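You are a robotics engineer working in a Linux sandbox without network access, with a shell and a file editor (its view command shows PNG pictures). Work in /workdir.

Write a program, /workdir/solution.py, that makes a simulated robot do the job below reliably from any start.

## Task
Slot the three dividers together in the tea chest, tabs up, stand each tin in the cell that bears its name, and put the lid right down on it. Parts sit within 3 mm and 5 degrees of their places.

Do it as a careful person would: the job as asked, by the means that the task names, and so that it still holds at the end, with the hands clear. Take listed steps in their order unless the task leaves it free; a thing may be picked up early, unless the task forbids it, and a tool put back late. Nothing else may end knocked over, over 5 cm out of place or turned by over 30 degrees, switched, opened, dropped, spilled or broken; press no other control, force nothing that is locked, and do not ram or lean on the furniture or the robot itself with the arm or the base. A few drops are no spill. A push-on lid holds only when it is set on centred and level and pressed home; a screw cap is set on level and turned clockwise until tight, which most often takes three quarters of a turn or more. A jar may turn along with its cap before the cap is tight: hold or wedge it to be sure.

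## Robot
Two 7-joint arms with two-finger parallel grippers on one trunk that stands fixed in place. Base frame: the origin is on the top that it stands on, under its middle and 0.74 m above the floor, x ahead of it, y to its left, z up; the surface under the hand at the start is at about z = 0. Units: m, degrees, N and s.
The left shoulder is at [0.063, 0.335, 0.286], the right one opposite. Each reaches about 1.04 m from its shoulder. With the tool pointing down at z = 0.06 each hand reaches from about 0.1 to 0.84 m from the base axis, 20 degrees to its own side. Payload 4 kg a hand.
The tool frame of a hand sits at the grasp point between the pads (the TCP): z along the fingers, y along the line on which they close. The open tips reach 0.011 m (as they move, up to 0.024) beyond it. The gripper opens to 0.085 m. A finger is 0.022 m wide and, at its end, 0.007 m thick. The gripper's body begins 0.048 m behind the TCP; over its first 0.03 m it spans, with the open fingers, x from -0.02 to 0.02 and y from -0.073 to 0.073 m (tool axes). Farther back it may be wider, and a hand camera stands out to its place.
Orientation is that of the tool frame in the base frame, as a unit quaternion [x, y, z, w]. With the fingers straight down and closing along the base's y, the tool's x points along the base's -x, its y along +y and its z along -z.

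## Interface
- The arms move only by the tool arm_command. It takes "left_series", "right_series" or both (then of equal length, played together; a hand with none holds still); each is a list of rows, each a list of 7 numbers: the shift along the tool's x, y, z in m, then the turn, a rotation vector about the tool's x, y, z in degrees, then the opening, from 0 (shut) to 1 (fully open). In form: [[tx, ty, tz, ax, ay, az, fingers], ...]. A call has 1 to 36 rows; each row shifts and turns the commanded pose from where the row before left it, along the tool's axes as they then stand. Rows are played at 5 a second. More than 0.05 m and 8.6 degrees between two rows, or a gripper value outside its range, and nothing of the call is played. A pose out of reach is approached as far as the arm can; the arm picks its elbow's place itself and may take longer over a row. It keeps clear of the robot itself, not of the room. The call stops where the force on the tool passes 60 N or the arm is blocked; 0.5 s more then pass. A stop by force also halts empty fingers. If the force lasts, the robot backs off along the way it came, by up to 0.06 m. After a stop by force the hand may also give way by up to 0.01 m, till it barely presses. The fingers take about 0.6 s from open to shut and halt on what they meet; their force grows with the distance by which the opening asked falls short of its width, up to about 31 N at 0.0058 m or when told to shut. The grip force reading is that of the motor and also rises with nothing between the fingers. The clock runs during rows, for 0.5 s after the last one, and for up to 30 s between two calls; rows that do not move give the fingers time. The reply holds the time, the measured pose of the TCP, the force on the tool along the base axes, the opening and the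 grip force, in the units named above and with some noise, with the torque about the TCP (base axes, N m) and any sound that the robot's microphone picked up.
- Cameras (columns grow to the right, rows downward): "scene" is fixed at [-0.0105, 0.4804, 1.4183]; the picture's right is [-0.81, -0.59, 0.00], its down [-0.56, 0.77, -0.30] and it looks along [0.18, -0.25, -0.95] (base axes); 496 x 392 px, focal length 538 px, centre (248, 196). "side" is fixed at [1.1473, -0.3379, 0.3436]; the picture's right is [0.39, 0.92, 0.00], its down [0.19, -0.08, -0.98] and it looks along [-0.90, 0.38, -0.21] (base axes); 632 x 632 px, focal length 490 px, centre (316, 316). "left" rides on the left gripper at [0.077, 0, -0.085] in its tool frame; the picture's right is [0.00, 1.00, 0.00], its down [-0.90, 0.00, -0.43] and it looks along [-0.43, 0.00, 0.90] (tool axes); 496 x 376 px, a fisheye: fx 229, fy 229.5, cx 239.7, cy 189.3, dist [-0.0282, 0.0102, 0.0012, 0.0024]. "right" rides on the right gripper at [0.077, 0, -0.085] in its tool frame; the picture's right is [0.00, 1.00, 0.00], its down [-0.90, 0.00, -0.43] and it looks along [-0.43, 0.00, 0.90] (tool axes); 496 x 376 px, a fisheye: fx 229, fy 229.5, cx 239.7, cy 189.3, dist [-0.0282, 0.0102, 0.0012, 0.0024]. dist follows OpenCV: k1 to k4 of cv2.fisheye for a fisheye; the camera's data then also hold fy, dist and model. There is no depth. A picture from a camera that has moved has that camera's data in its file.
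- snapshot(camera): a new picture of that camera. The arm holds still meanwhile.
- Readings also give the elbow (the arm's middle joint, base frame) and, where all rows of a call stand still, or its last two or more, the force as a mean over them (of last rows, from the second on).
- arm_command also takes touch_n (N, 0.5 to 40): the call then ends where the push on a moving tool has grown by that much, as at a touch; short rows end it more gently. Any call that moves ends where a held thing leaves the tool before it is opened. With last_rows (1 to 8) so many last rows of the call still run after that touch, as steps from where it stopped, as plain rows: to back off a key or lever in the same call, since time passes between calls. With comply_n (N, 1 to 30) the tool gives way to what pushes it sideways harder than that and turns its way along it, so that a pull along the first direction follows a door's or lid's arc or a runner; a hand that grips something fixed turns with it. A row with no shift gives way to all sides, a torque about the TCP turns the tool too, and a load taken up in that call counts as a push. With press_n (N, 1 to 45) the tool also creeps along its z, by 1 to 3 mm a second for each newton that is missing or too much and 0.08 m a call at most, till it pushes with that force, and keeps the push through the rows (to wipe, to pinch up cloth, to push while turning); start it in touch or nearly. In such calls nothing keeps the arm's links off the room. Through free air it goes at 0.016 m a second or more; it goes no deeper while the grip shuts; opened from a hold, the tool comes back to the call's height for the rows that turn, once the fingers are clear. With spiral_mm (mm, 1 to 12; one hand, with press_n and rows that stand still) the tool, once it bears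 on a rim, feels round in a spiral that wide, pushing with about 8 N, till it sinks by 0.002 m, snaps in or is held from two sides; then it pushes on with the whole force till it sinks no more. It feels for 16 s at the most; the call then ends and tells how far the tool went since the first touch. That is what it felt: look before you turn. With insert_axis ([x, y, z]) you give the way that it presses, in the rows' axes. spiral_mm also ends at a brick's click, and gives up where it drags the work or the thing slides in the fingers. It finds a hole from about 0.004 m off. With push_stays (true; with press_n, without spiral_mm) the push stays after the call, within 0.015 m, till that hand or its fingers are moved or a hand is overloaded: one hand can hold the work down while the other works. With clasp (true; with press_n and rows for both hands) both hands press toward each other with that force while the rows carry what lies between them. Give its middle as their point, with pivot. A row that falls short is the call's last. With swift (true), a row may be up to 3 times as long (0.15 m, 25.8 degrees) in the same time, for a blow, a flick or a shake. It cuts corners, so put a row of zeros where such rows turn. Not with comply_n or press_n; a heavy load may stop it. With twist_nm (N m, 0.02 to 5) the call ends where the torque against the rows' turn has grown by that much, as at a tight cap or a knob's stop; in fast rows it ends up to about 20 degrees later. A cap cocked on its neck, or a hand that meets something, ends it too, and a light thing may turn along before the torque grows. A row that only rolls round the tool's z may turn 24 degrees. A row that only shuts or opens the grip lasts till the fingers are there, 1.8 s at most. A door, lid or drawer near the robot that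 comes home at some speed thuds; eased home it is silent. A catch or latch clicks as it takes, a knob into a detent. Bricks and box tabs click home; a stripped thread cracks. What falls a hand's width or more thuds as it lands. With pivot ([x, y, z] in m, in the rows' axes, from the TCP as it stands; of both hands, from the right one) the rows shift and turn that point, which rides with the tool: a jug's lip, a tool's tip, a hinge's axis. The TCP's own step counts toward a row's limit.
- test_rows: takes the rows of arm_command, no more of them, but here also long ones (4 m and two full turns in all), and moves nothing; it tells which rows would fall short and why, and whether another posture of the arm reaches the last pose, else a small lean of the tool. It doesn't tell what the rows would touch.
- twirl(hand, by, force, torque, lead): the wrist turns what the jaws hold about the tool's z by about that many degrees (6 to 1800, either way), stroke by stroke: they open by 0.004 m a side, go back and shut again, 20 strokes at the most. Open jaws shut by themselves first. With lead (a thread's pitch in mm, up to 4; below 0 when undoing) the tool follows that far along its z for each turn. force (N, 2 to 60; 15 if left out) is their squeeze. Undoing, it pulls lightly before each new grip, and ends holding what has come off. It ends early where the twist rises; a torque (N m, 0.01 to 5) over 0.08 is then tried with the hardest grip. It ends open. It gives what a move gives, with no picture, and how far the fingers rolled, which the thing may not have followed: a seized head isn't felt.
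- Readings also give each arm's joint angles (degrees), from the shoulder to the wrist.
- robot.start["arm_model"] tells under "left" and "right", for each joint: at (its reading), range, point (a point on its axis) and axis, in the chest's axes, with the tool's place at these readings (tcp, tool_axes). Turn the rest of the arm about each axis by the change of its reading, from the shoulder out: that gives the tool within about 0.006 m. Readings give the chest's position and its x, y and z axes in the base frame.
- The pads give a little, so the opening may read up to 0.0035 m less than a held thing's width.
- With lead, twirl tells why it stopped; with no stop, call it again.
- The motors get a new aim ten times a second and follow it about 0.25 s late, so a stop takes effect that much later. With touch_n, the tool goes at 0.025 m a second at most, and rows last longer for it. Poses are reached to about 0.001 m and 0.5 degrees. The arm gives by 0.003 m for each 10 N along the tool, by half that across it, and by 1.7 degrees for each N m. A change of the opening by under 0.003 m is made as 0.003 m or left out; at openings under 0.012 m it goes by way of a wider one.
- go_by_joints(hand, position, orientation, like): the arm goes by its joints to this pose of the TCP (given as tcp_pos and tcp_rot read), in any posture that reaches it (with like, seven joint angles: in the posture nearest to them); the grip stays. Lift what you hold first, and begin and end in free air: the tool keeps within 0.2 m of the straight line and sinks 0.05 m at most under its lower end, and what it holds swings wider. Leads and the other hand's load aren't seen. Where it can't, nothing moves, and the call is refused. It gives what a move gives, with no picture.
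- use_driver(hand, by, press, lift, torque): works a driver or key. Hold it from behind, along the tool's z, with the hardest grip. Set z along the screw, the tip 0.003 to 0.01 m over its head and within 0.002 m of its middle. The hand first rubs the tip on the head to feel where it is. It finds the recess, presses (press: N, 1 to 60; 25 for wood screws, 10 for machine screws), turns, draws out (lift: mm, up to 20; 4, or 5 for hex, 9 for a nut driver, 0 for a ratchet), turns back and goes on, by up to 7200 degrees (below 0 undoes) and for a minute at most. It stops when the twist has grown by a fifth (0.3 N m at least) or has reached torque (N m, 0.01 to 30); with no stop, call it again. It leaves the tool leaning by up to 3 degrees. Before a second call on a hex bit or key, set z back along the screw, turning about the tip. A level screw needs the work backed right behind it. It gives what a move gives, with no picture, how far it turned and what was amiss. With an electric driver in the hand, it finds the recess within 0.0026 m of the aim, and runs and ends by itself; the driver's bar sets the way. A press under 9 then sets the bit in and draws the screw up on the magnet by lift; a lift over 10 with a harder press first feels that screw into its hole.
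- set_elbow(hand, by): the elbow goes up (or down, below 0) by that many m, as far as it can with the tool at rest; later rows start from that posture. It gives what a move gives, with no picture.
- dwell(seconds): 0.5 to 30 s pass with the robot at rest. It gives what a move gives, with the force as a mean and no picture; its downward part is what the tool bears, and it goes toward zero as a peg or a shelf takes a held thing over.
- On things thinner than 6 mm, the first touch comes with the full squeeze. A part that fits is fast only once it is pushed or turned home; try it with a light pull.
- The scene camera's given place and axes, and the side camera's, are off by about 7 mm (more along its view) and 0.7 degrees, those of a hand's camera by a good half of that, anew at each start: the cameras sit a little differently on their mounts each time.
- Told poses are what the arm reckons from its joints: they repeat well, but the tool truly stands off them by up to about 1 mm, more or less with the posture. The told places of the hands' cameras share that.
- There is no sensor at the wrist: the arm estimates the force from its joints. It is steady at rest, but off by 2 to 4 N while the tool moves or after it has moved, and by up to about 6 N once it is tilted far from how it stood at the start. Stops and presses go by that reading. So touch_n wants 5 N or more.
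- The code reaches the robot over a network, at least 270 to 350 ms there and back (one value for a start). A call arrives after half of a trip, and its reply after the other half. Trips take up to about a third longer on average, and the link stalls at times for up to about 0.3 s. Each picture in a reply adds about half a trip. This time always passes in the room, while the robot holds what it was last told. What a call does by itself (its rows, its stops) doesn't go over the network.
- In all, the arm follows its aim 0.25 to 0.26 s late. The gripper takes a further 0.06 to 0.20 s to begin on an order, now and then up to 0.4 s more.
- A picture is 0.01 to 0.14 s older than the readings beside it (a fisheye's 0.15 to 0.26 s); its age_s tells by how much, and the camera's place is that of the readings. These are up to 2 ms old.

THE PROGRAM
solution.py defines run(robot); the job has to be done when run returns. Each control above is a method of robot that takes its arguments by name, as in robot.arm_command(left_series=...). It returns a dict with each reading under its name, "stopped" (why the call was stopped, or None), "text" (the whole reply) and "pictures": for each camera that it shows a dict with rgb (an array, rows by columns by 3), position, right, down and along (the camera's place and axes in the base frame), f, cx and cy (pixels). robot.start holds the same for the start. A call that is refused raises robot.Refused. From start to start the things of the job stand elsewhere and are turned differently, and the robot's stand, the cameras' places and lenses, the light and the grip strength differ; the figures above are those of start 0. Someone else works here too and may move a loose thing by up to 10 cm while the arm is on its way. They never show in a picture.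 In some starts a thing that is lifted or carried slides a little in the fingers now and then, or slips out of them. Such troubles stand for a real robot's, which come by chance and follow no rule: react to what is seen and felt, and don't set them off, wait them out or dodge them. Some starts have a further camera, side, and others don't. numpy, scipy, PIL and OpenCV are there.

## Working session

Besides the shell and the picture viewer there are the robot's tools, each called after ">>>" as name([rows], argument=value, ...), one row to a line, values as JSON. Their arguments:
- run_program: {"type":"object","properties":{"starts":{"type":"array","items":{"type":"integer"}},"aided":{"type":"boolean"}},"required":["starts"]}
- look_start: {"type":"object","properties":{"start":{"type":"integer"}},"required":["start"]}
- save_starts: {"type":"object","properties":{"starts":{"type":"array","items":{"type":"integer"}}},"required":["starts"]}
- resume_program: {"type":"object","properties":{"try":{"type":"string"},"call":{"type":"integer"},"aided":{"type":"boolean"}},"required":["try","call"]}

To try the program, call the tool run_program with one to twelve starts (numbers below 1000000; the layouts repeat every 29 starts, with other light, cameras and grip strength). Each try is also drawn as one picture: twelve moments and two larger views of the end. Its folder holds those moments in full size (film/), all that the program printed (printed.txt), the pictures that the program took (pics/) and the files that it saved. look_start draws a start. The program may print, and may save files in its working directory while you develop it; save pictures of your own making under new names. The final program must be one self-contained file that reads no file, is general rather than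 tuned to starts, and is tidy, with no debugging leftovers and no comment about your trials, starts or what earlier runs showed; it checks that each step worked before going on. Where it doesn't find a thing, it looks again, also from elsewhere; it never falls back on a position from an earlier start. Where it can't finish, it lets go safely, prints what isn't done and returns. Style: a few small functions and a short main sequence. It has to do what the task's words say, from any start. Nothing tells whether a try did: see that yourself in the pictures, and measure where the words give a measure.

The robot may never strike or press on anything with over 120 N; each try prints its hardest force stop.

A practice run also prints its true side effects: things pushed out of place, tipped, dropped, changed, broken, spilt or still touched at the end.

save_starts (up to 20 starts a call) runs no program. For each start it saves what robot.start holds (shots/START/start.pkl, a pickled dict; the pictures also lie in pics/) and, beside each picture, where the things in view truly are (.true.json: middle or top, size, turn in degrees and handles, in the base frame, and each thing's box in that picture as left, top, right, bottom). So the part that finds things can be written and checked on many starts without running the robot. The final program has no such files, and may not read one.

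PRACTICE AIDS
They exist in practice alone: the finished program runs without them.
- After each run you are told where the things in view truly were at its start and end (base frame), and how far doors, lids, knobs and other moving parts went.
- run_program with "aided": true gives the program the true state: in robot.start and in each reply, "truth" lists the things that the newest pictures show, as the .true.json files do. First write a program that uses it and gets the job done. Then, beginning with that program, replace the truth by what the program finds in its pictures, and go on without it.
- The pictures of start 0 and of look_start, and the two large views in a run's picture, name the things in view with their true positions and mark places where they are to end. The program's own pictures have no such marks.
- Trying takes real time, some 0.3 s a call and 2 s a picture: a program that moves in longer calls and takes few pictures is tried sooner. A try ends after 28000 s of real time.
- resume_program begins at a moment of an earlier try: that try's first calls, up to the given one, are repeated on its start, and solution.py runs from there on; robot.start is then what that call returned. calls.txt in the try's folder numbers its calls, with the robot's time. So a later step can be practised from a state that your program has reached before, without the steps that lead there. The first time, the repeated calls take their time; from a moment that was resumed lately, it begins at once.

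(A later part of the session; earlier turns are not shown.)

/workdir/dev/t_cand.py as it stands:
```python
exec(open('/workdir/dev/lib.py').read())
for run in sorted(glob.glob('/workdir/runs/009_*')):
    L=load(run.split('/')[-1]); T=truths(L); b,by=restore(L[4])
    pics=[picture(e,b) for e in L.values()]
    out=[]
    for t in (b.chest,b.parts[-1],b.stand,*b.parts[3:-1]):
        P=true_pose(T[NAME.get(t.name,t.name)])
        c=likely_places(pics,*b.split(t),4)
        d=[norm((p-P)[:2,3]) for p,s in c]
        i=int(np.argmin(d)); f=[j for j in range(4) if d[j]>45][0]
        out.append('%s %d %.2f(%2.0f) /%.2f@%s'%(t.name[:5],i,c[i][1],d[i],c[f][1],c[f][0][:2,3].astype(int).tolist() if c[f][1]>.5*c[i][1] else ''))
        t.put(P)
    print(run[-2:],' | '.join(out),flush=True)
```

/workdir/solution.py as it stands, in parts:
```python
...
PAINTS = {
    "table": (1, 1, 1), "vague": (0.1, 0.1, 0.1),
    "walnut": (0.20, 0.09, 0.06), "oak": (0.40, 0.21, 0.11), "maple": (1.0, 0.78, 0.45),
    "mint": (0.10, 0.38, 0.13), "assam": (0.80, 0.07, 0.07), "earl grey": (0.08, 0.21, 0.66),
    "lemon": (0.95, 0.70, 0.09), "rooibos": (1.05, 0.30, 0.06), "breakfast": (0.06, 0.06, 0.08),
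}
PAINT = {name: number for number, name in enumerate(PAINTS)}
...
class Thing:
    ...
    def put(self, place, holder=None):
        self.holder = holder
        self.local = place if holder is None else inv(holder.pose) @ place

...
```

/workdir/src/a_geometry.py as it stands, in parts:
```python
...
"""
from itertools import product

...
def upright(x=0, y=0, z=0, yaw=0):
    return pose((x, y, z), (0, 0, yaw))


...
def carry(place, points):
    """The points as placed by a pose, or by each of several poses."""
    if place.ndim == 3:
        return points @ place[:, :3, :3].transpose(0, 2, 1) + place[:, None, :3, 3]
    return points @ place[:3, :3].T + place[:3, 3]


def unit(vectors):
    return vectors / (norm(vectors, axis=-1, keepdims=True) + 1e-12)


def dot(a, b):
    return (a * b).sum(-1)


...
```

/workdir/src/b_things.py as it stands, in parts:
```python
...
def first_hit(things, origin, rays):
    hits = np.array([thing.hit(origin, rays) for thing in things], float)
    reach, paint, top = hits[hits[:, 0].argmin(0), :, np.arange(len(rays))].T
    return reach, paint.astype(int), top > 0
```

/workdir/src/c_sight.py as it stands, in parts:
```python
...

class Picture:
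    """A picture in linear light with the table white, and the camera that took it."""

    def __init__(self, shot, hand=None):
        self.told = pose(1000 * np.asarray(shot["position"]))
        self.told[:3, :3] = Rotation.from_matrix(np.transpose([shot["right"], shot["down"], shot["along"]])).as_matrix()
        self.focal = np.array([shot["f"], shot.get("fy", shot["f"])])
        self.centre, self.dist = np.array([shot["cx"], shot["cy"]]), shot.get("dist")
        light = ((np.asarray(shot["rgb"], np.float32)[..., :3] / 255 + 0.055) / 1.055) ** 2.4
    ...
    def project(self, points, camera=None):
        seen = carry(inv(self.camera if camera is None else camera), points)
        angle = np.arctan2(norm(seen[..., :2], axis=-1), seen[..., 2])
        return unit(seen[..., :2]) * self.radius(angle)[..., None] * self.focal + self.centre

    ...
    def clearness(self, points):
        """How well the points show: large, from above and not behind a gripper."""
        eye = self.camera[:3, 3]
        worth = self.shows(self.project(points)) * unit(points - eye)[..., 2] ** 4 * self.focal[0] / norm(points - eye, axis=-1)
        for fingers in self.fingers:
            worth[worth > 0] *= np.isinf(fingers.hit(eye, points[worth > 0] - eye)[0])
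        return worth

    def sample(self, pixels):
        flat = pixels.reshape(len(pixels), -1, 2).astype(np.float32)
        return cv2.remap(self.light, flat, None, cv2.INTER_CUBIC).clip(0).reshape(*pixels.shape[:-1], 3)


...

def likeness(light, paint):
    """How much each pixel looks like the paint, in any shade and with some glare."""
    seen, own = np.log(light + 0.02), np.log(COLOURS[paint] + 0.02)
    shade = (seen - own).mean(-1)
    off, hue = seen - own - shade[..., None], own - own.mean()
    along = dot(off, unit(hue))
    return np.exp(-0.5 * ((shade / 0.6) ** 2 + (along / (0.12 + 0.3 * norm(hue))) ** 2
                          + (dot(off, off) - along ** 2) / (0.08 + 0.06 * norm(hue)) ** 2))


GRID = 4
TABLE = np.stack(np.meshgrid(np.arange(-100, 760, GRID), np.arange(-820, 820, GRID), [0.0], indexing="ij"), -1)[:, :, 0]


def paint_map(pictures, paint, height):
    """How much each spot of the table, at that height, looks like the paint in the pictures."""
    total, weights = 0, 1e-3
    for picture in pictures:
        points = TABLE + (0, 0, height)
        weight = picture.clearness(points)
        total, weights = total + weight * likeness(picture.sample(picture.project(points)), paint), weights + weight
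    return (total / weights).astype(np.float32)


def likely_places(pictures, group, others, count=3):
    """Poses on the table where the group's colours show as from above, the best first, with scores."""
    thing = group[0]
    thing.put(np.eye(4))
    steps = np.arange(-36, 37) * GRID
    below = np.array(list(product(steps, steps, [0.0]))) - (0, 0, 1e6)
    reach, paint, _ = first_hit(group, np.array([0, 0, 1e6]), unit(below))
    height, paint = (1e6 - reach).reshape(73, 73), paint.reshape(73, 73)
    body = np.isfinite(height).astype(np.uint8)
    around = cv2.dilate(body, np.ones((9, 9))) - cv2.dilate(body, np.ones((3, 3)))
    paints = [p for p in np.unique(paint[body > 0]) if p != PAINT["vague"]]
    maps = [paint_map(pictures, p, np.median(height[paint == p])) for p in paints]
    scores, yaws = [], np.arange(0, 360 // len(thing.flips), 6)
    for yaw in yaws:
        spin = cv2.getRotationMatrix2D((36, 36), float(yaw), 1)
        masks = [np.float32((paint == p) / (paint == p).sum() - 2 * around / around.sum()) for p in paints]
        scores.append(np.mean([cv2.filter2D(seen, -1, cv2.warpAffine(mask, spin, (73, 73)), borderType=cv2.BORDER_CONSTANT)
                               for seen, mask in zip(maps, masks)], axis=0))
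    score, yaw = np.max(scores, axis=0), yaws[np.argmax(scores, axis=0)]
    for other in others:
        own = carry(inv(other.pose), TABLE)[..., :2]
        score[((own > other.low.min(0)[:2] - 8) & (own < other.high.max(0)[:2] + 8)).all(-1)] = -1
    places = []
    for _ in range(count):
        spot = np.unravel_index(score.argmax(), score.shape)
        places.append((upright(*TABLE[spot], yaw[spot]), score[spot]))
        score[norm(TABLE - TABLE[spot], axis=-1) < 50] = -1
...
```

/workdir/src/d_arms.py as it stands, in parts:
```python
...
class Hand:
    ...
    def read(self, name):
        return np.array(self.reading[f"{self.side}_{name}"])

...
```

```bash
cd /workdir; python - <<'E'
s=open('src/c_sight.py').read()
a=s.index('def likeness(')
s=s[:a]+'''GRID = 4
TABLE = np.stack(np.meshgrid(np.arange(-60, 720, GRID), np.arange(-780, 780, GRID), [0.0], indexing="ij"), -1)[:, :, 0]


def top_view(pictures, height):
    """How likely each spot over the table is to show each paint, going by the clearest pictures."""
    points = TABLE + (0, 0, height)
    total, weights = np.zeros((*points.shape[:2], len(PAINTS)), np.float32), np.full(points.shape[:2], 1e-6)
    for picture in pictures:
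        weight = picture.clearness(points) ** 3
        seen = weight > 0
        total[seen] += weight[seen, None] * picture.paints_at(points[seen])
        weights += weight
    return total / np.float32(weights[..., None])


def likely_places(pictures, group, others, count=4):
    """Poses where the group's colours show as from above with table all round, the best first, with scores."""
    thing = group[0]
    half = int(norm(thing.high.max(0)[:2]) / GRID) + 8
    steps, size = np.arange(-half, half + 1) * GRID, (2 * half + 1,) * 2
    thing.put(np.eye(4))
    reach, paint, _ = first_hit(group, np.array([0, 0, 1e6]), unit(np.array(list(product(steps, steps, [-1e6])))))
    thing.put(None)
    body, paint = np.uint8(np.isfinite(reach)).reshape(size), paint.reshape(size)
    around = cv2.dilate(body, np.ones((11, 11))) - cv2.dilate(body, np.ones((3, 3)))
    seen = top_view(pictures, np.median(1e6 - reach[np.isfinite(reach)]))

    def share(mask, number, yaw):
        mask = cv2.warpAffine(np.float32(mask / mask.sum()), cv2.getRotationMatrix2D((half, half), float(yaw), 1), size)
        return cv2.filter2D(seen[..., number], -1, mask, borderType=cv2.BORDER_CONSTANT)

    paints, yaws = set(paint[body > 0]) - {PAINT["vague"]}, np.arange(0, 360 // len(thing.flips), 9)
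    scores = [np.mean([share(paint == p, p, yaw) for p in paints], axis=0) * share(around, PAINT["table"], yaw)
              for yaw in yaws]
    score, yaw = np.max(scores, axis=0), yaws[np.argmax(scores, axis=0)]
    for other in others:
        own = carry(inv(other.pose), TABLE)[..., :2]
        score[((own > other.low.min(0)[:2] - 8) & (own < other.high.max(0)[:2] + 8)).all(-1)] = 0
    places = []
    for _ in range(count):
        spot = np.unravel_index(score.argmax(), score.shape)
        places.append((upright(*TABLE[spot], yaw[spot]), score[spot]))
        score[norm(TABLE - TABLE[spot], axis=-1) < 50] = 0
    return places


'''
s=s.replace('''class Picture:''','''def likeness(light, colour):
    """How much each pixel looks like the colour, in any shade and with some glare."""
    seen, own = np.log(light + 0.02), np.log(np.float32(colour) + 0.02)
    shade = (seen - own).mean(-1)
    off, hue = seen - own - shade[..., None], own - own.mean()
    along = dot(off, unit(hue))
    return np.exp(-0.5 * ((shade / 0.45) ** 2 + (along / (0.08 + 0.3 * norm(hue))) ** 2
                          + (dot(off, off) - along ** 2) / (0.07 + 0.05 * norm(hue)) ** 2))


class Picture:''')
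s=s.replace('''    def sample(self, pixels):''','''    @cached_property
    def paints(self):
        """How likely each pixel is to show each paint."""
        light = cv2.GaussianBlur(self.light, (3, 3), 0.7)
        alike = np.stack([likeness(light, colour) * (name != "vague") for name, colour in PAINTS.items()], -1)
        return alike / (alike.sum(-1, keepdims=True) + 0.02)

    def paints_at(self, points):
        column, row = np.round(self.project(points)).astype(int).T
        return self.paints[row, column]

    def sample(self, pixels):''')
open('src/c_sight.py','w').write(s)
s=open('src/a_geometry.py').read()
s=s.replace("from itertools import product","from functools import cached_property\nfrom itertools import product")
open('src/a_geometry.py','w').write(s)
E
sed -i 's/for e in L.values()\]/for e in L.values() if e["cam"]!="scene"]/' dev/t_cand.py; time python dev/t_cand.py
```

```text
29 chest 0 0.20( 9) /0.11@[364, 316] | lid 0 0.22(10) /0.18@[376, -612] | stand 0 0.23( 8) /0.15@[200, -144] | lemon 0 0.48( 8) /0.08@ | rooib 2 0.16( 9) /0.25@[224, 316] | break 0 0.27( 3) /0.11@ | mint  1 0.18(15) /0.06@ | assam 0 0.47(15) /0.13@ | earl  0 0.39(16) /0.19@
31 chest 0 0.18( 1) /0.15@[392, 280] | lid 0 0.32( 4) /0.22@[392, -380] | stand 0 0.17(19) /0.14@[304, -232] | lemon 0 0.43( 7) /0.07@ | rooib 0 0.27( 5) /0.12@ | break 2 0.12(21) /0.06@ | mint  0 0.44(25) /0.10@ | assam 0 0.31(23) /0.10@ | earl  0 0.26(43) /0.14@[32, 160]
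32 chest 0 0.21( 8) /0.14@[520, -264] | lid 0 0.22(14) /0.16@[260, 308] | stand 0 0.23( 9) /0.15@[304, 204] | lemon 1 0.20(27) /0.15@[472, -464] | rooib 0 0.27(20) /0.11@ | break 0 0.14(27) /0.14@[584, 476] | mint  0 0.43( 2) /0.21@ | assam 0 0.41(32) /0.08@ | earl  0 0.58( 3) /0.22@
37 chest 0 0.26( 6) /0.12@ | lid 0 0.28( 7) /0.21@[364, -444] | stand 0 0.24( 4) /0.18@[332, -244] | lemon 0 0.53( 2) /0.20@ | rooib 0 0.30(21) /0.09@ | break 0 0.23(21) /0.14@[108, -512] | mint  2 0.21(17) /0.25@[80, 504] | assam 0 0.43(16) /0.10@ | earl  1 0.43(16) /0.20@
38 chest 0 0.19( 5) /0.13@[440, -220] | lid 0 0.19(14) /0.17@[160, 340] | stand 0 0.24( 6) /0.16@[336, 180] | lemon 0 0.34(25) /0.07@ | rooib 0 0.31( 9) /0.18@[436, -312] | break 0 0.31(37) /0.19@[564, 492] | mint  0 0.35(11) /0.28@[556, -592] | assam 0 0.39(29) /0.10@ | earl  0 0.63(12) /0.22@
40 chest 0 0.25( 5) /0.11@ | lid 0 0.27( 4) /0.20@[336, -456] | stand 2 0.12(16) /0.14@[212, -196] | lemon 0 0.43(13) /0.05@ | rooib 1 0.09(17) /0.13@[108, 180] | break 0 0.25(16) /0.12@ | mint  1 0.27(27) /0.04@ | assam 0 0.30(10) /0.08@ | earl  0 0.38(13) /0.21@[248, 100]
41 chest 0 0.22( 6) /0.11@[312, 300] | lid 0 0.28( 4) /0.20@[416, -416] | stand 0 0.19( 4) /0.14@[152, -196] | lemon 0 0.51(20) /0.13@ | rooib 2 0.11(25) /0.10@[184, 268] | break 0 0.27( 5) /0.12@ | mint  2 0.17(14) /0.18@[56, 516] | assam 0 0.47(13) /0.15@ | earl  1 0.29(19) /0.39@[132, 96]
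43 chest 0 0.24( 8) /0.12@[220, 144] | lid 0 0.24( 7) /0.18@[384, -664] | stand 0 0.27(12) /0.16@[492, -220] | lemon 0 0.42(25) /0.08@ | rooib 1 0.15( 8) /0.20@[224, 276] | break 0 0.30( 8) /0.14@ | mint  1 0.13(12) /0.11@[56, 516] | assam 0 0.49( 4) /0.13@ | earl  0 0.36( 8) /0.25@[220, 120]
45 chest 0 0.29(11) /0.11@ | lid 0 0.25( 6) /0.16@[460, -528] | stand 0 0.21(11) /0.15@[332, 372] | lemon 0 0.31(19) /0.13@ | rooib 0 0.25( 9) /0.10@ | break 1 0.15(29) /0.07@ | mint  1 0.44( 7) /0.45@[560, -440] | assam 2 0.21(12) /0.22@[180, -240] | earl  0 0.58( 6) /0.21@
50 chest 0 0.17( 6) /0.12@[308, -152] | lid 0 0.19( 5) /0.17@[484, 292] | stand 0 0.21(14) /0.17@[248, 304] | lemon 0 0.31(22) /0.06@ | rooib 0 0.38(22) /0.10@ | break 0 0.06( 4) /0.04@[544, 580] | mint  2 0.14(27) /0.15@[528, -528] | assam 0 0.44(29) /0.08@ | earl  0 0.47( 7) /0.21@
55 chest 0 0.19(11) /0.13@[524, 44] | lid 0 0.26( 9) /0.18@[352, 612] | stand 0 0.21( 9) /0.16@[416, 464] | lemon 2 0.11(28) /0.12@[512, -168] | rooib 0 0.33(10) /0.12@ | break 0 0.15(17) /0.10@[188, -196] | mint  0 0.45( 5) /0.33@[552, -444] | assam 0 0.46(24) /0.14@ | earl  0 0.55( 1) /0.20@
56 chest 0 0.31( 4) /0.15@ | lid 0 0.24(11) /0.16@[432, 372] | stand 0 0.28( 7) /0.19@[440, 204] | lemon 0 0.51(22) /0.11@ | rooib 0 0.39(14) /0.15@ | break 0 0.24(13) /0.21@[588, 472] | mint  0 0.49( 8) /0.20@ | assam 2 0.11(22) /0.11@[324, -296] | earl  0 0.63( 7) /0.21@
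real	1m32.856s
user	1m32.533s
sys	0m0.432s
```

```bash
cd /workdir; python - <<'E'
s=open('src/c_sight.py').read()
a=s.index('def top_view(')
s=s[:a]+'''def top_view(pictures):
    """How likely each spot of the table is to show each paint, going by the clearest pictures."""
    points = TABLE + (0, 0, 25)
    total, weights = np.zeros((*points.shape[:2], len(PAINTS)), np.float32), np.full(points.shape[:2], 1e-6)
    for picture in pictures:
        weight = picture.clearness(points) ** 3
        seen = weight > 0
        total[seen] += weight[seen, None] * picture.paints_at(points[seen])
        weights += weight
    return total / np.float32(weights[..., None])


def likely_places(view, group, others, count=4):
    """Poses where the group's colours show in a top view, with table around; the best first, with scores."""
    thing = group[0]
    half = int(norm(thing.high.max(0)[:2]) / GRID) + 12
    steps, size = np.arange(-half, half + 1) * GRID, (2 * half + 1,) * 2
    thing.put(np.eye(4))
    reach, paint, _ = first_hit(group, np.array([0, 0, 1e6]), unit(np.array(list(product(steps, steps, [-1e6])))))
    thing.put(None)
    body, paint = np.uint8(np.isfinite(reach)).reshape(size), paint.reshape(size)
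    around = cv2.dilate(body, np.ones((15, 15))) - cv2.dilate(body, np.ones((5, 5)))

    def share(mask, number, yaw):
        mask = cv2.warpAffine(np.float32(mask), cv2.getRotationMatrix2D((half, half), float(yaw), 1), size)
        return cv2.filter2D(view[..., number], -1, mask, borderType=cv2.BORDER_CONSTANT)

    masks = {p: (paint == p) / (paint == p).sum() - around / around.sum() for p in set(paint[body > 0]) - {PAINT["vague"]}}
    yaws = np.arange(0, 360 // len(thing.flips), 9)
    scores = [np.mean([share(mask, p, yaw) for p, mask in masks.items()], axis=0)
              * share(around / around.sum(), PAINT["table"], yaw).clip(max=0.4) / 0.4 for yaw in yaws]
    score, yaw = np.max(scores, axis=0), yaws[np.argmax(scores, axis=0)]
    for other in others:
        own = carry(inv(other.pose), TABLE)[..., :2]
        score[((own > other.low.min(0)[:2] - 12) & (own < other.high.max(0)[:2] + 12)).all(-1)] = 0
    places = []
    for _ in range(count):
        spot = np.unravel_index(score.argmax(), score.shape)
        places.append((upright(*TABLE[spot], yaw[spot]), score[spot]))
        score[norm(TABLE - TABLE[spot], axis=-1) < 50] = 0
    return places


'''
open('src/c_sight.py','w').write(s)
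E
sed -i 's/likely_places(pics,/likely_places(view,/; s/^    out=\[\]/    out=[]; view=top_view(pics)/' dev/t_cand.py; time python dev/t_cand.py
```

```text
29 chest 0 0.40(15) /0.12@ | lid 0 0.43( 7) /0.23@[236, -316] | stand 0 0.26(19) /0.16@[288, -100] | lemon 0 0.64( 3) /0.12@ | rooib 0 0.60( 7) /0.20@ | break 0 0.34( 9) /0.14@ | mint  0 0.87(16) /0.07@ | assam 0 0.69( 6) /0.15@ | earl  0 0.74( 9) /0.21@
31 chest 0 0.43( 9) /0.16@ | lid 0 0.54( 4) /0.29@[388, -376] | stand 0 0.26(17) /0.15@[280, -184] | lemon 0 0.86( 7) /0.07@ | rooib 0 0.60( 3) /0.20@ | break 0 0.35( 5) /0.10@ | mint  0 0.74( 7) /0.25@ | assam 0 0.62( 4) /0.13@ | earl  0 0.56(13) /0.23@
32 chest 0 0.40(12) /0.17@ | lid 0 0.37( 9) /0.23@[264, 300] | stand 0 0.28(18) /0.16@[380, -52] | lemon 0 0.72( 5) /0.19@ | rooib 0 0.61( 4) /0.20@ | break 2 0.20( 3) /0.29@[588, 484] | mint  0 0.62( 2) /0.48@[552, -596] | assam 0 0.64( 6) /0.12@ | earl  0 0.77( 5) /0.34@
37 chest 0 0.47( 6) /0.13@ | lid 0 0.49( 4) /0.29@[364, -440] | stand 0 0.35( 4) /0.18@[372, -188] | lemon 0 0.76( 8) /0.07@ | rooib 0 0.62( 4) /0.17@ | break 0 0.31( 8) /0.28@[40, -508] | mint  0 0.67( 9) /0.50@[44, 500] | assam 0 0.64( 0) /0.15@ | earl  0 0.75(12) /0.21@
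38 chest 0 0.35(11) /0.13@ | lid 0 0.32( 5) /0.25@[152, 336] | stand 0 0.29( 7) /0.18@[440, 140] | lemon 0 0.45(15) /0.10@ | rooib 0 0.51( 5) /0.20@ | break 0 0.47(19) /0.37@[576, 492] | mint  1 0.55(12) /0.57@[560, -596] | assam 0 0.60(15) /0.12@ | earl  0 0.77( 6) /0.37@
40 chest 0 0.46( 2) /0.17@ | lid 0 0.52( 9) /0.29@[328, -456] | stand 0 0.23( 8) /0.16@[276, -152] | lemon 0 0.78( 7) /0.07@ | rooib 1 0.15(23) /0.14@[700, -248] | break 0 0.39( 1) /0.17@ | mint  0 0.57(14) /0.08@ | assam 0 0.47( 6) /0.16@ | earl  0 0.60(11) /0.22@
41 chest 0 0.42( 9) /0.16@ | lid 0 0.50( 6) /0.28@[416, -412] | stand 0 0.25( 4) /0.16@[656, 308] | lemon 0 0.83( 6) /0.11@ | rooib 0 0.63( 4) /0.13@ | break 0 0.35( 4) /0.16@ | mint  0 0.73(18) /0.43@[24, 516] | assam 0 0.64( 3) /0.18@ | earl  0 0.76(23) /0.29@
43 chest 0 0.48( 8) /0.16@ | lid 0 0.47( 4) /0.26@[320, -372] | stand 0 0.35( 9) /0.19@[428, -132] | lemon 0 0.70( 9) /0.12@ | rooib 0 0.48(19) /0.09@ | break 0 0.45( 4) /0.17@ | mint  0 0.70(13) /0.25@ | assam 0 0.65( 4) /0.15@ | earl  0 0.70(16) /0.27@
45 chest 0 0.46(17) /0.15@ | lid 0 0.38( 6) /0.22@[228, 556] | stand 0 0.30( 8) /0.18@[436, 384] | lemon 0 0.52(13) /0.18@ | rooib 0 0.32(14) /0.20@[-36, 452] | break 0 0.26(18) /0.09@ | mint  1 0.59(10) /0.83@[568, -432] | assam 0 0.67( 5) /0.15@ | earl  0 0.76( 5) /0.30@
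50 chest 0 0.34( 7) /0.12@ | lid 0 0.43( 2) /0.28@[484, 300] | stand 0 0.28(10) /0.17@[296, 208] | lemon 0 0.54( 6) /0.08@ | rooib 0 0.70( 2) /0.16@ | break 1 0.09(21) /0.10@[560, 596] | mint  0 0.54(10) /0.38@[620, -572] | assam 0 0.74( 4) /0.14@ | earl  0 0.58( 4) /0.43@[568, 580]
55 chest 0 0.40(11) /0.15@ | lid 0 0.47( 5) /0.28@[336, 680] | stand 0 0.30( 9) /0.20@[456, 380] | lemon 0 0.72(12) /0.16@ | rooib 0 0.55( 1) /0.24@ | break 0 0.24(18) /0.05@ | mint  1 0.56( 9) /0.74@[560, -436] | assam 0 0.71( 9) /0.15@ | earl  0 0.74( 3) /0.30@
56 chest 0 0.51( 8) /0.16@ | lid 0 0.40( 8) /0.22@[492, 412] | stand 0 0.32( 7) /0.20@[468, 64] | lemon 0 0.70( 9) /0.14@ | rooib 0 0.68( 2) /0.28@ | break 1 0.39( 7) /0.43@[592, 480] | mint  0 0.67( 4) /0.46@[556, -592] | assam 0 0.71( 7) /0.16@ | earl  0 0.76( 2) /0.33@
real	0m52.755s
user	0m52.612s
sys	0m0.276s
```

```bash
cd /workdir; cut -c1-210 runs/006_start5/printed.txt | sed -n 38,125p
```

```text
    find rooibos tin None [758.54 363.29   0.08  -0.02   0.    88.98] true [366. 184.] z0 yaw 89.0 tilt 0 (1.4s)
    find breakfast tin None [50.57 18.47 -0.    0.    0.01 -3.66] true [468. 457.] z0 yaw -100.0 tilt 0 (1.4s)
    find mint tin None [348.89 270.04  -0.34   0.11  -0.02 118.64] true [348. 270.] z0 yaw 119.0 tilt 0 (1.8s)
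    find assam tin None [475.23 244.46  -0.81  -0.1    0.05 162.92] true [475. 244.] z0 yaw -17.0 tilt 0 (2.0s)
    find earl grey tin None [173.09 108.17  -0.09  -0.06  -0.08  98.71] true [157.  98.] z0 yaw -81.0 tilt 0 (1.9s)
    choose_grip twin tab divider left [ 624.62  -62.14   60.26 -126.84   -0.02   -0.02    0.  ] -> [ 486.06  -55.83   64.   -128.11   -0.     -0.      0.  ] (0.0s)
#30 t121 L arm 35 [ 349.8 -222.6  116.6] F [-0.6, -1.0, 1.2] w20.7 q [ 48  57 -35  59  30  72 110]  
#31 snap left
    measure stand 0.76 [ 312.88 -226.43   -0.17    0.21    0.11  171.26] true [ 312. -227.] z0 yaw 81.0 tilt 0 (0.5s)
#32 t124 L arm 4 [ 339.2 -230.8   95.4] F [-0.9, -0.9, 1.3] w20.7 q [ 49  59 -35  59  31  71 109]  
#33 t128 L arm 12 [ 338.3 -231.1   60.6] F [-1.5, -1.1, 0.4] w20.7 q [ 50  61 -34  61  32  67 108] {'touch_n': 8} 
#34 t129 L arm 2 [ 338.4 -231.2   61. ] F [-1.7, -1.3, 0.4] w4.7 q [ 50  61 -34  61  32  67 108]  
#35 t132 L arm 7 [ 338.8 -231.   105.2] F [-0.1, -0.7, 0.8] w4.7 q [ 50  58 -35  58  30  72 109]  
    pick_up done (0.7s)
#36 t136 L arm 18 [332.9 -72.8 136.3] F [-0.5, -0.3, 1.8] w4.7 q [ 33  40 -37  92  27  58 105]  
#37 t140 R arm 12 [ 249.3 -222.6  196.3] F [0.3, -0.9, 0.6] w85.1 q [ -7   2   6 139 -34  56  34]  
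#38 snap left
    measure chest 0.95 [308.2  -10.23   0.05   0.12   0.13  86.33] true [308. -11.] z0 yaw 86.0 tilt 0 (0.6s)
#39 snap right
    measure chest 0.92 [308.45 -11.98  -0.3    0.07  -0.01  86.03] true [308. -11.] z0 yaw 86.0 tilt 0 (0.4s)
    measure_load twin tab divider 0.93 in hand [ 0.66 -0.04  0.16  0.03  0.29  0.17] true [306. -71.] z82 yaw 176.0 tilt 0 (0.2s)
    offset_from [-2.25  2.5  71.73 -0.27  0.41 -0.41] (1.3s)
#40 t144 L arm 4 [331.  -69.3 136.4] F [0.6, -2.5, 1.3] w4.7 q [ 32  39 -38  93  27  57 105]  
#41 t146 L arm 10 [330.2 -69.5 111.6] F [-0.5, -1.0, 2.1] w4.7 q [ 33  41 -36  94  29  54 104] {'touch_n': 6} 
#42 snap left
    measure chest 0.94 [308.45 -10.43   0.12   0.13   0.    86.32] true [308. -11.] z0 yaw 86.0 tilt 0 (0.7s)
#43 snap right
    measure chest 0.93 [308.32 -11.9   -0.27   0.14   0.05  86.1 ] true [308. -11.] z0 yaw 86.0 tilt 0 (0.6s)
    measure_load twin tab divider 0.92 in hand [ 0.7  -0.1   0.15 -0.09  0.42  0.2 ] true [304. -68.] z57 yaw 176.0 tilt 0 (0.3s)
    offset_from [ 0.26  0.15 46.88  0.59  0.25  0.11] (1.7s)
#44 t152 L arm 9 [330.4 -69.6  95.4] F [-1.2, 0.0, 0.4] w4.7 q [ 34  43 -36  95  30  52 103] {'touch_n': 6} 
#45 snap left
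    measure chest 0.95 [308.33 -10.2    0.22   0.19  -0.01  86.32] true [308. -11.] z0 yaw 86.0 tilt 0 (0.6s)
#46 snap right
    measure chest 0.92 [308.31 -11.85  -0.26   0.14   0.03  86.1 ] true [308. -11.] z0 yaw 86.0 tilt 0 (0.5s)
    measure_load twin tab divider 0.90 in hand [ 1.16 -0.13 -0.26 -0.19  0.06  0.23] true [304. -68.] z40 yaw 176.0 tilt 1 (0.3s)
    offset_from [ 0.17  0.04 30.59  0.28 -0.3   0.14] (1.5s)
#47 t158 L arm 13 [330.6 -69.8  68.3] F [-0.8, -1.4, 1.1] w4.7 q [ 35  46 -34  96  32  50 101] {'touch_n': 6} 
#48 t161 L arm 8 [330.6 -70.   64.9] F [-0.3, 0.5, 3.6] w4.7 q [ 35  46 -34  96  32  49 101] {'touch_n': 6} 
#49 snap left
    measure chest 0.98 [308.59 -10.21   0.09   0.12   0.    86.35] true [308. -11.] z0 yaw 86.0 tilt 0 (0.6s)
#50 snap right
    measure chest 0.90 [308.32 -11.98  -0.41   0.12   0.1   86.11] true [308. -11.] z0 yaw 86.0 tilt 0 (0.5s)
    measure_load twin tab divider 0.95 in hand [ 2.36 -0.16  0.23 -0.13  0.28  0.32] true [304. -68.] z10 yaw 176.0 tilt 1 (0.2s)
    offset_from [-1.43 -0.31  0.03 -0.48  0.07  0.21] (1.5s)
    set_in done (6.2s)
#51 t165 L arm 2 [330.9 -70.1  63.7] F [0.4, 0.4, 1.5] w14.1 q [ 35  46 -34  96  32  49 101]  
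#52 t167 L arm 8 [330.5 -70.  119. ] F [-0.5, -2.4, 1.3] w14.1 q [ 34  41 -36  93  28  56 105]  
#53 snap left
    measure chest 0.94 [308.1  -10.04   0.19   0.15   0.26  86.32] true [308. -11.] z0 yaw 86.0 tilt 0 (0.8s)
    is_home twin tab divider True [-0.7  -0.44 -0.08 -0.34  0.07  0.25] (0.0s)
#54 t177 L arm 34 [400.1 499.5 271.1] F [0.5, -0.6, 2.6] w85.1 q [-14  12  16 100  -4  68   6]  
#55 t180 R arm 12 [ 399.1 -499.4  269.5] F [0.6, -2.9, 1.7] w85.1 q [-14  12  16 100  -4  68   6]  
    install done (7.8s)
    choose_grip long divider left [584.16 -61.66  59.73  52.92  -0.09  -0.13   0.  ] -> [434.7  -55.11  64.21 -38.56  -0.26   0.08  -0.  ] (0.0s)
#56 t187 L arm 31 [ 335.4 -185.1  115.9] F [-0.5, -1.5, 1.4] w20.7 q [ 61  47  -1  71   0  62 -53]  
#57 snap left
    measure stand 0.69 [ 312.78 -226.35    0.12   -0.12    0.02  171.09] true [ 312. -227.] z0 yaw 81.0 tilt 0 (0.5s)
#58 t190 L arm 4 [ 336.3 -185.3   95.6] F [-1.4, 0.0, 1.3] w20.7 q [ 61  48  -1  73   1  59 -53]  
#59 t193 L arm 12 [ 336.5 -185.2   60.4] F [-1.1, -0.4, 0.2] w20.7 q [ 61  51   0  74   1  55 -53] {'touch_n': 8} 
#60 t195 L arm 2 [ 336.6 -185.2   60.6] F [-0.8, -0.2, 0.4] w4.7 q [ 61  51   0  74   1  55 -53]  
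#61 t197 L arm 7 [ 336.4 -185.6  105.4] F [0.3, -0.6, 0.7] w4.7 q [ 62  48   0  72   1  60 -53]  
    pick_up done (0.7s)
#62 t203 L arm 25 [307.1 -27.1 136.5] F [0.8, -0.7, 0.2] w4.7 q [ 39  31 -23 103  16  49  24]  
#63 t209 R arm 26 [466.   24.7 196.8] F [-1.2, -2.9, -1.7] w85.1 q [  36   52   16   53  -31  100 -117]  
#64 snap left
    measure chest 0.98 [308.64 -10.36  -0.19  -0.23   0.24  86.31] true [308. -11.] z0 yaw 86.0 tilt 0 (0.7s)
#65 snap right
    measure chest 0.90 [308.79 -13.17  -0.62   0.02   0.41  86.07] true [308. -11.] z0 yaw 86.0 tilt 0 (0.7s)
    measure_load long divider 0.80 in hand [0.41 0.06 0.77 0.21 0.09 0.23] true [308.  -9.] z82 yaw 86.0 tilt 0 (0.3s)
    offset_from [ 0.98 -0.36 72.37  0.06 -0.2   0.3 ] (1.7s)
#66 t214 L arm 4 [306.6 -28.5 136.2] F [0.2, -0.3, -0.1] w4.7 q [ 39  31 -24 103  16  49  24]  
#67 t217 L arm 10 [306.3 -29.3 111.6] F [-1.1, 0.7, 1.6] w4.7 q [ 40  33 -22 104  17  45  23] {'touch_n': 6} 
#68 snap left
    measure chest 0.96 [308.46 -10.29  -0.15  -0.19   0.19  86.32] true [308. -11.] z0 yaw 86.0 tilt 0 (0.7s)
#69 snap right
    measure chest 0.89 [308.82 -13.18  -0.6   -0.01   0.37  86.06] true [308. -11.] z0 yaw 86.0 tilt 0 (0.7s)
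    measure_load long divider 0.87 in hand [ 0.61 -0.09  0.62  0.05 -0.11  0.37] true [308. -12.] z57 yaw 86.0 tilt 0 (0.3s)
    offset_from [-1.16  0.04 47.02 -0.07  0.06 -0.09] (1.8s)
#70 t221 L arm 4 [306.8 -27.7 111.1] F [0.4, -2.5, 1.2] w4.7 q [ 40  33 -22 105  17  45  23]  
#71 t223 L arm 4 [306.8 -27.7 111. ] F [0.4, -2.3, 1.3] w4.7 q [ 40  33 -22 105  17  45  23] {'touch_n': 6} 
#72 snap left
    measure chest 0.97 [308.58 -10.29  -0.07  -0.25   0.13  86.32] true [308. -11.] z0 yaw 86.0 tilt 0 (0.6s)
#73 snap right
    measure chest 0.90 [308.84 -13.2   -0.6   -0.02   0.36  86.08] true [308. -11.] z0 yaw 86.0 tilt 0 (0.6s)
    measure_load long divider 0.87 in hand [ 0.73 -0.08  0.73  0.06 -0.1   0.35] true [308. -10.] z57 yaw 86.0 tilt 0 (0.2s)
    offset_from [ 0.28 -0.47 47.04 -0.    0.06 -0.1 ] (1.6s)
#74 t227 L arm 4 [305.9 -28.2 111.1] F [1.1, -1.9, 1.1] w4.7 q [ 40  33 -22 105  17  45  23]  
```

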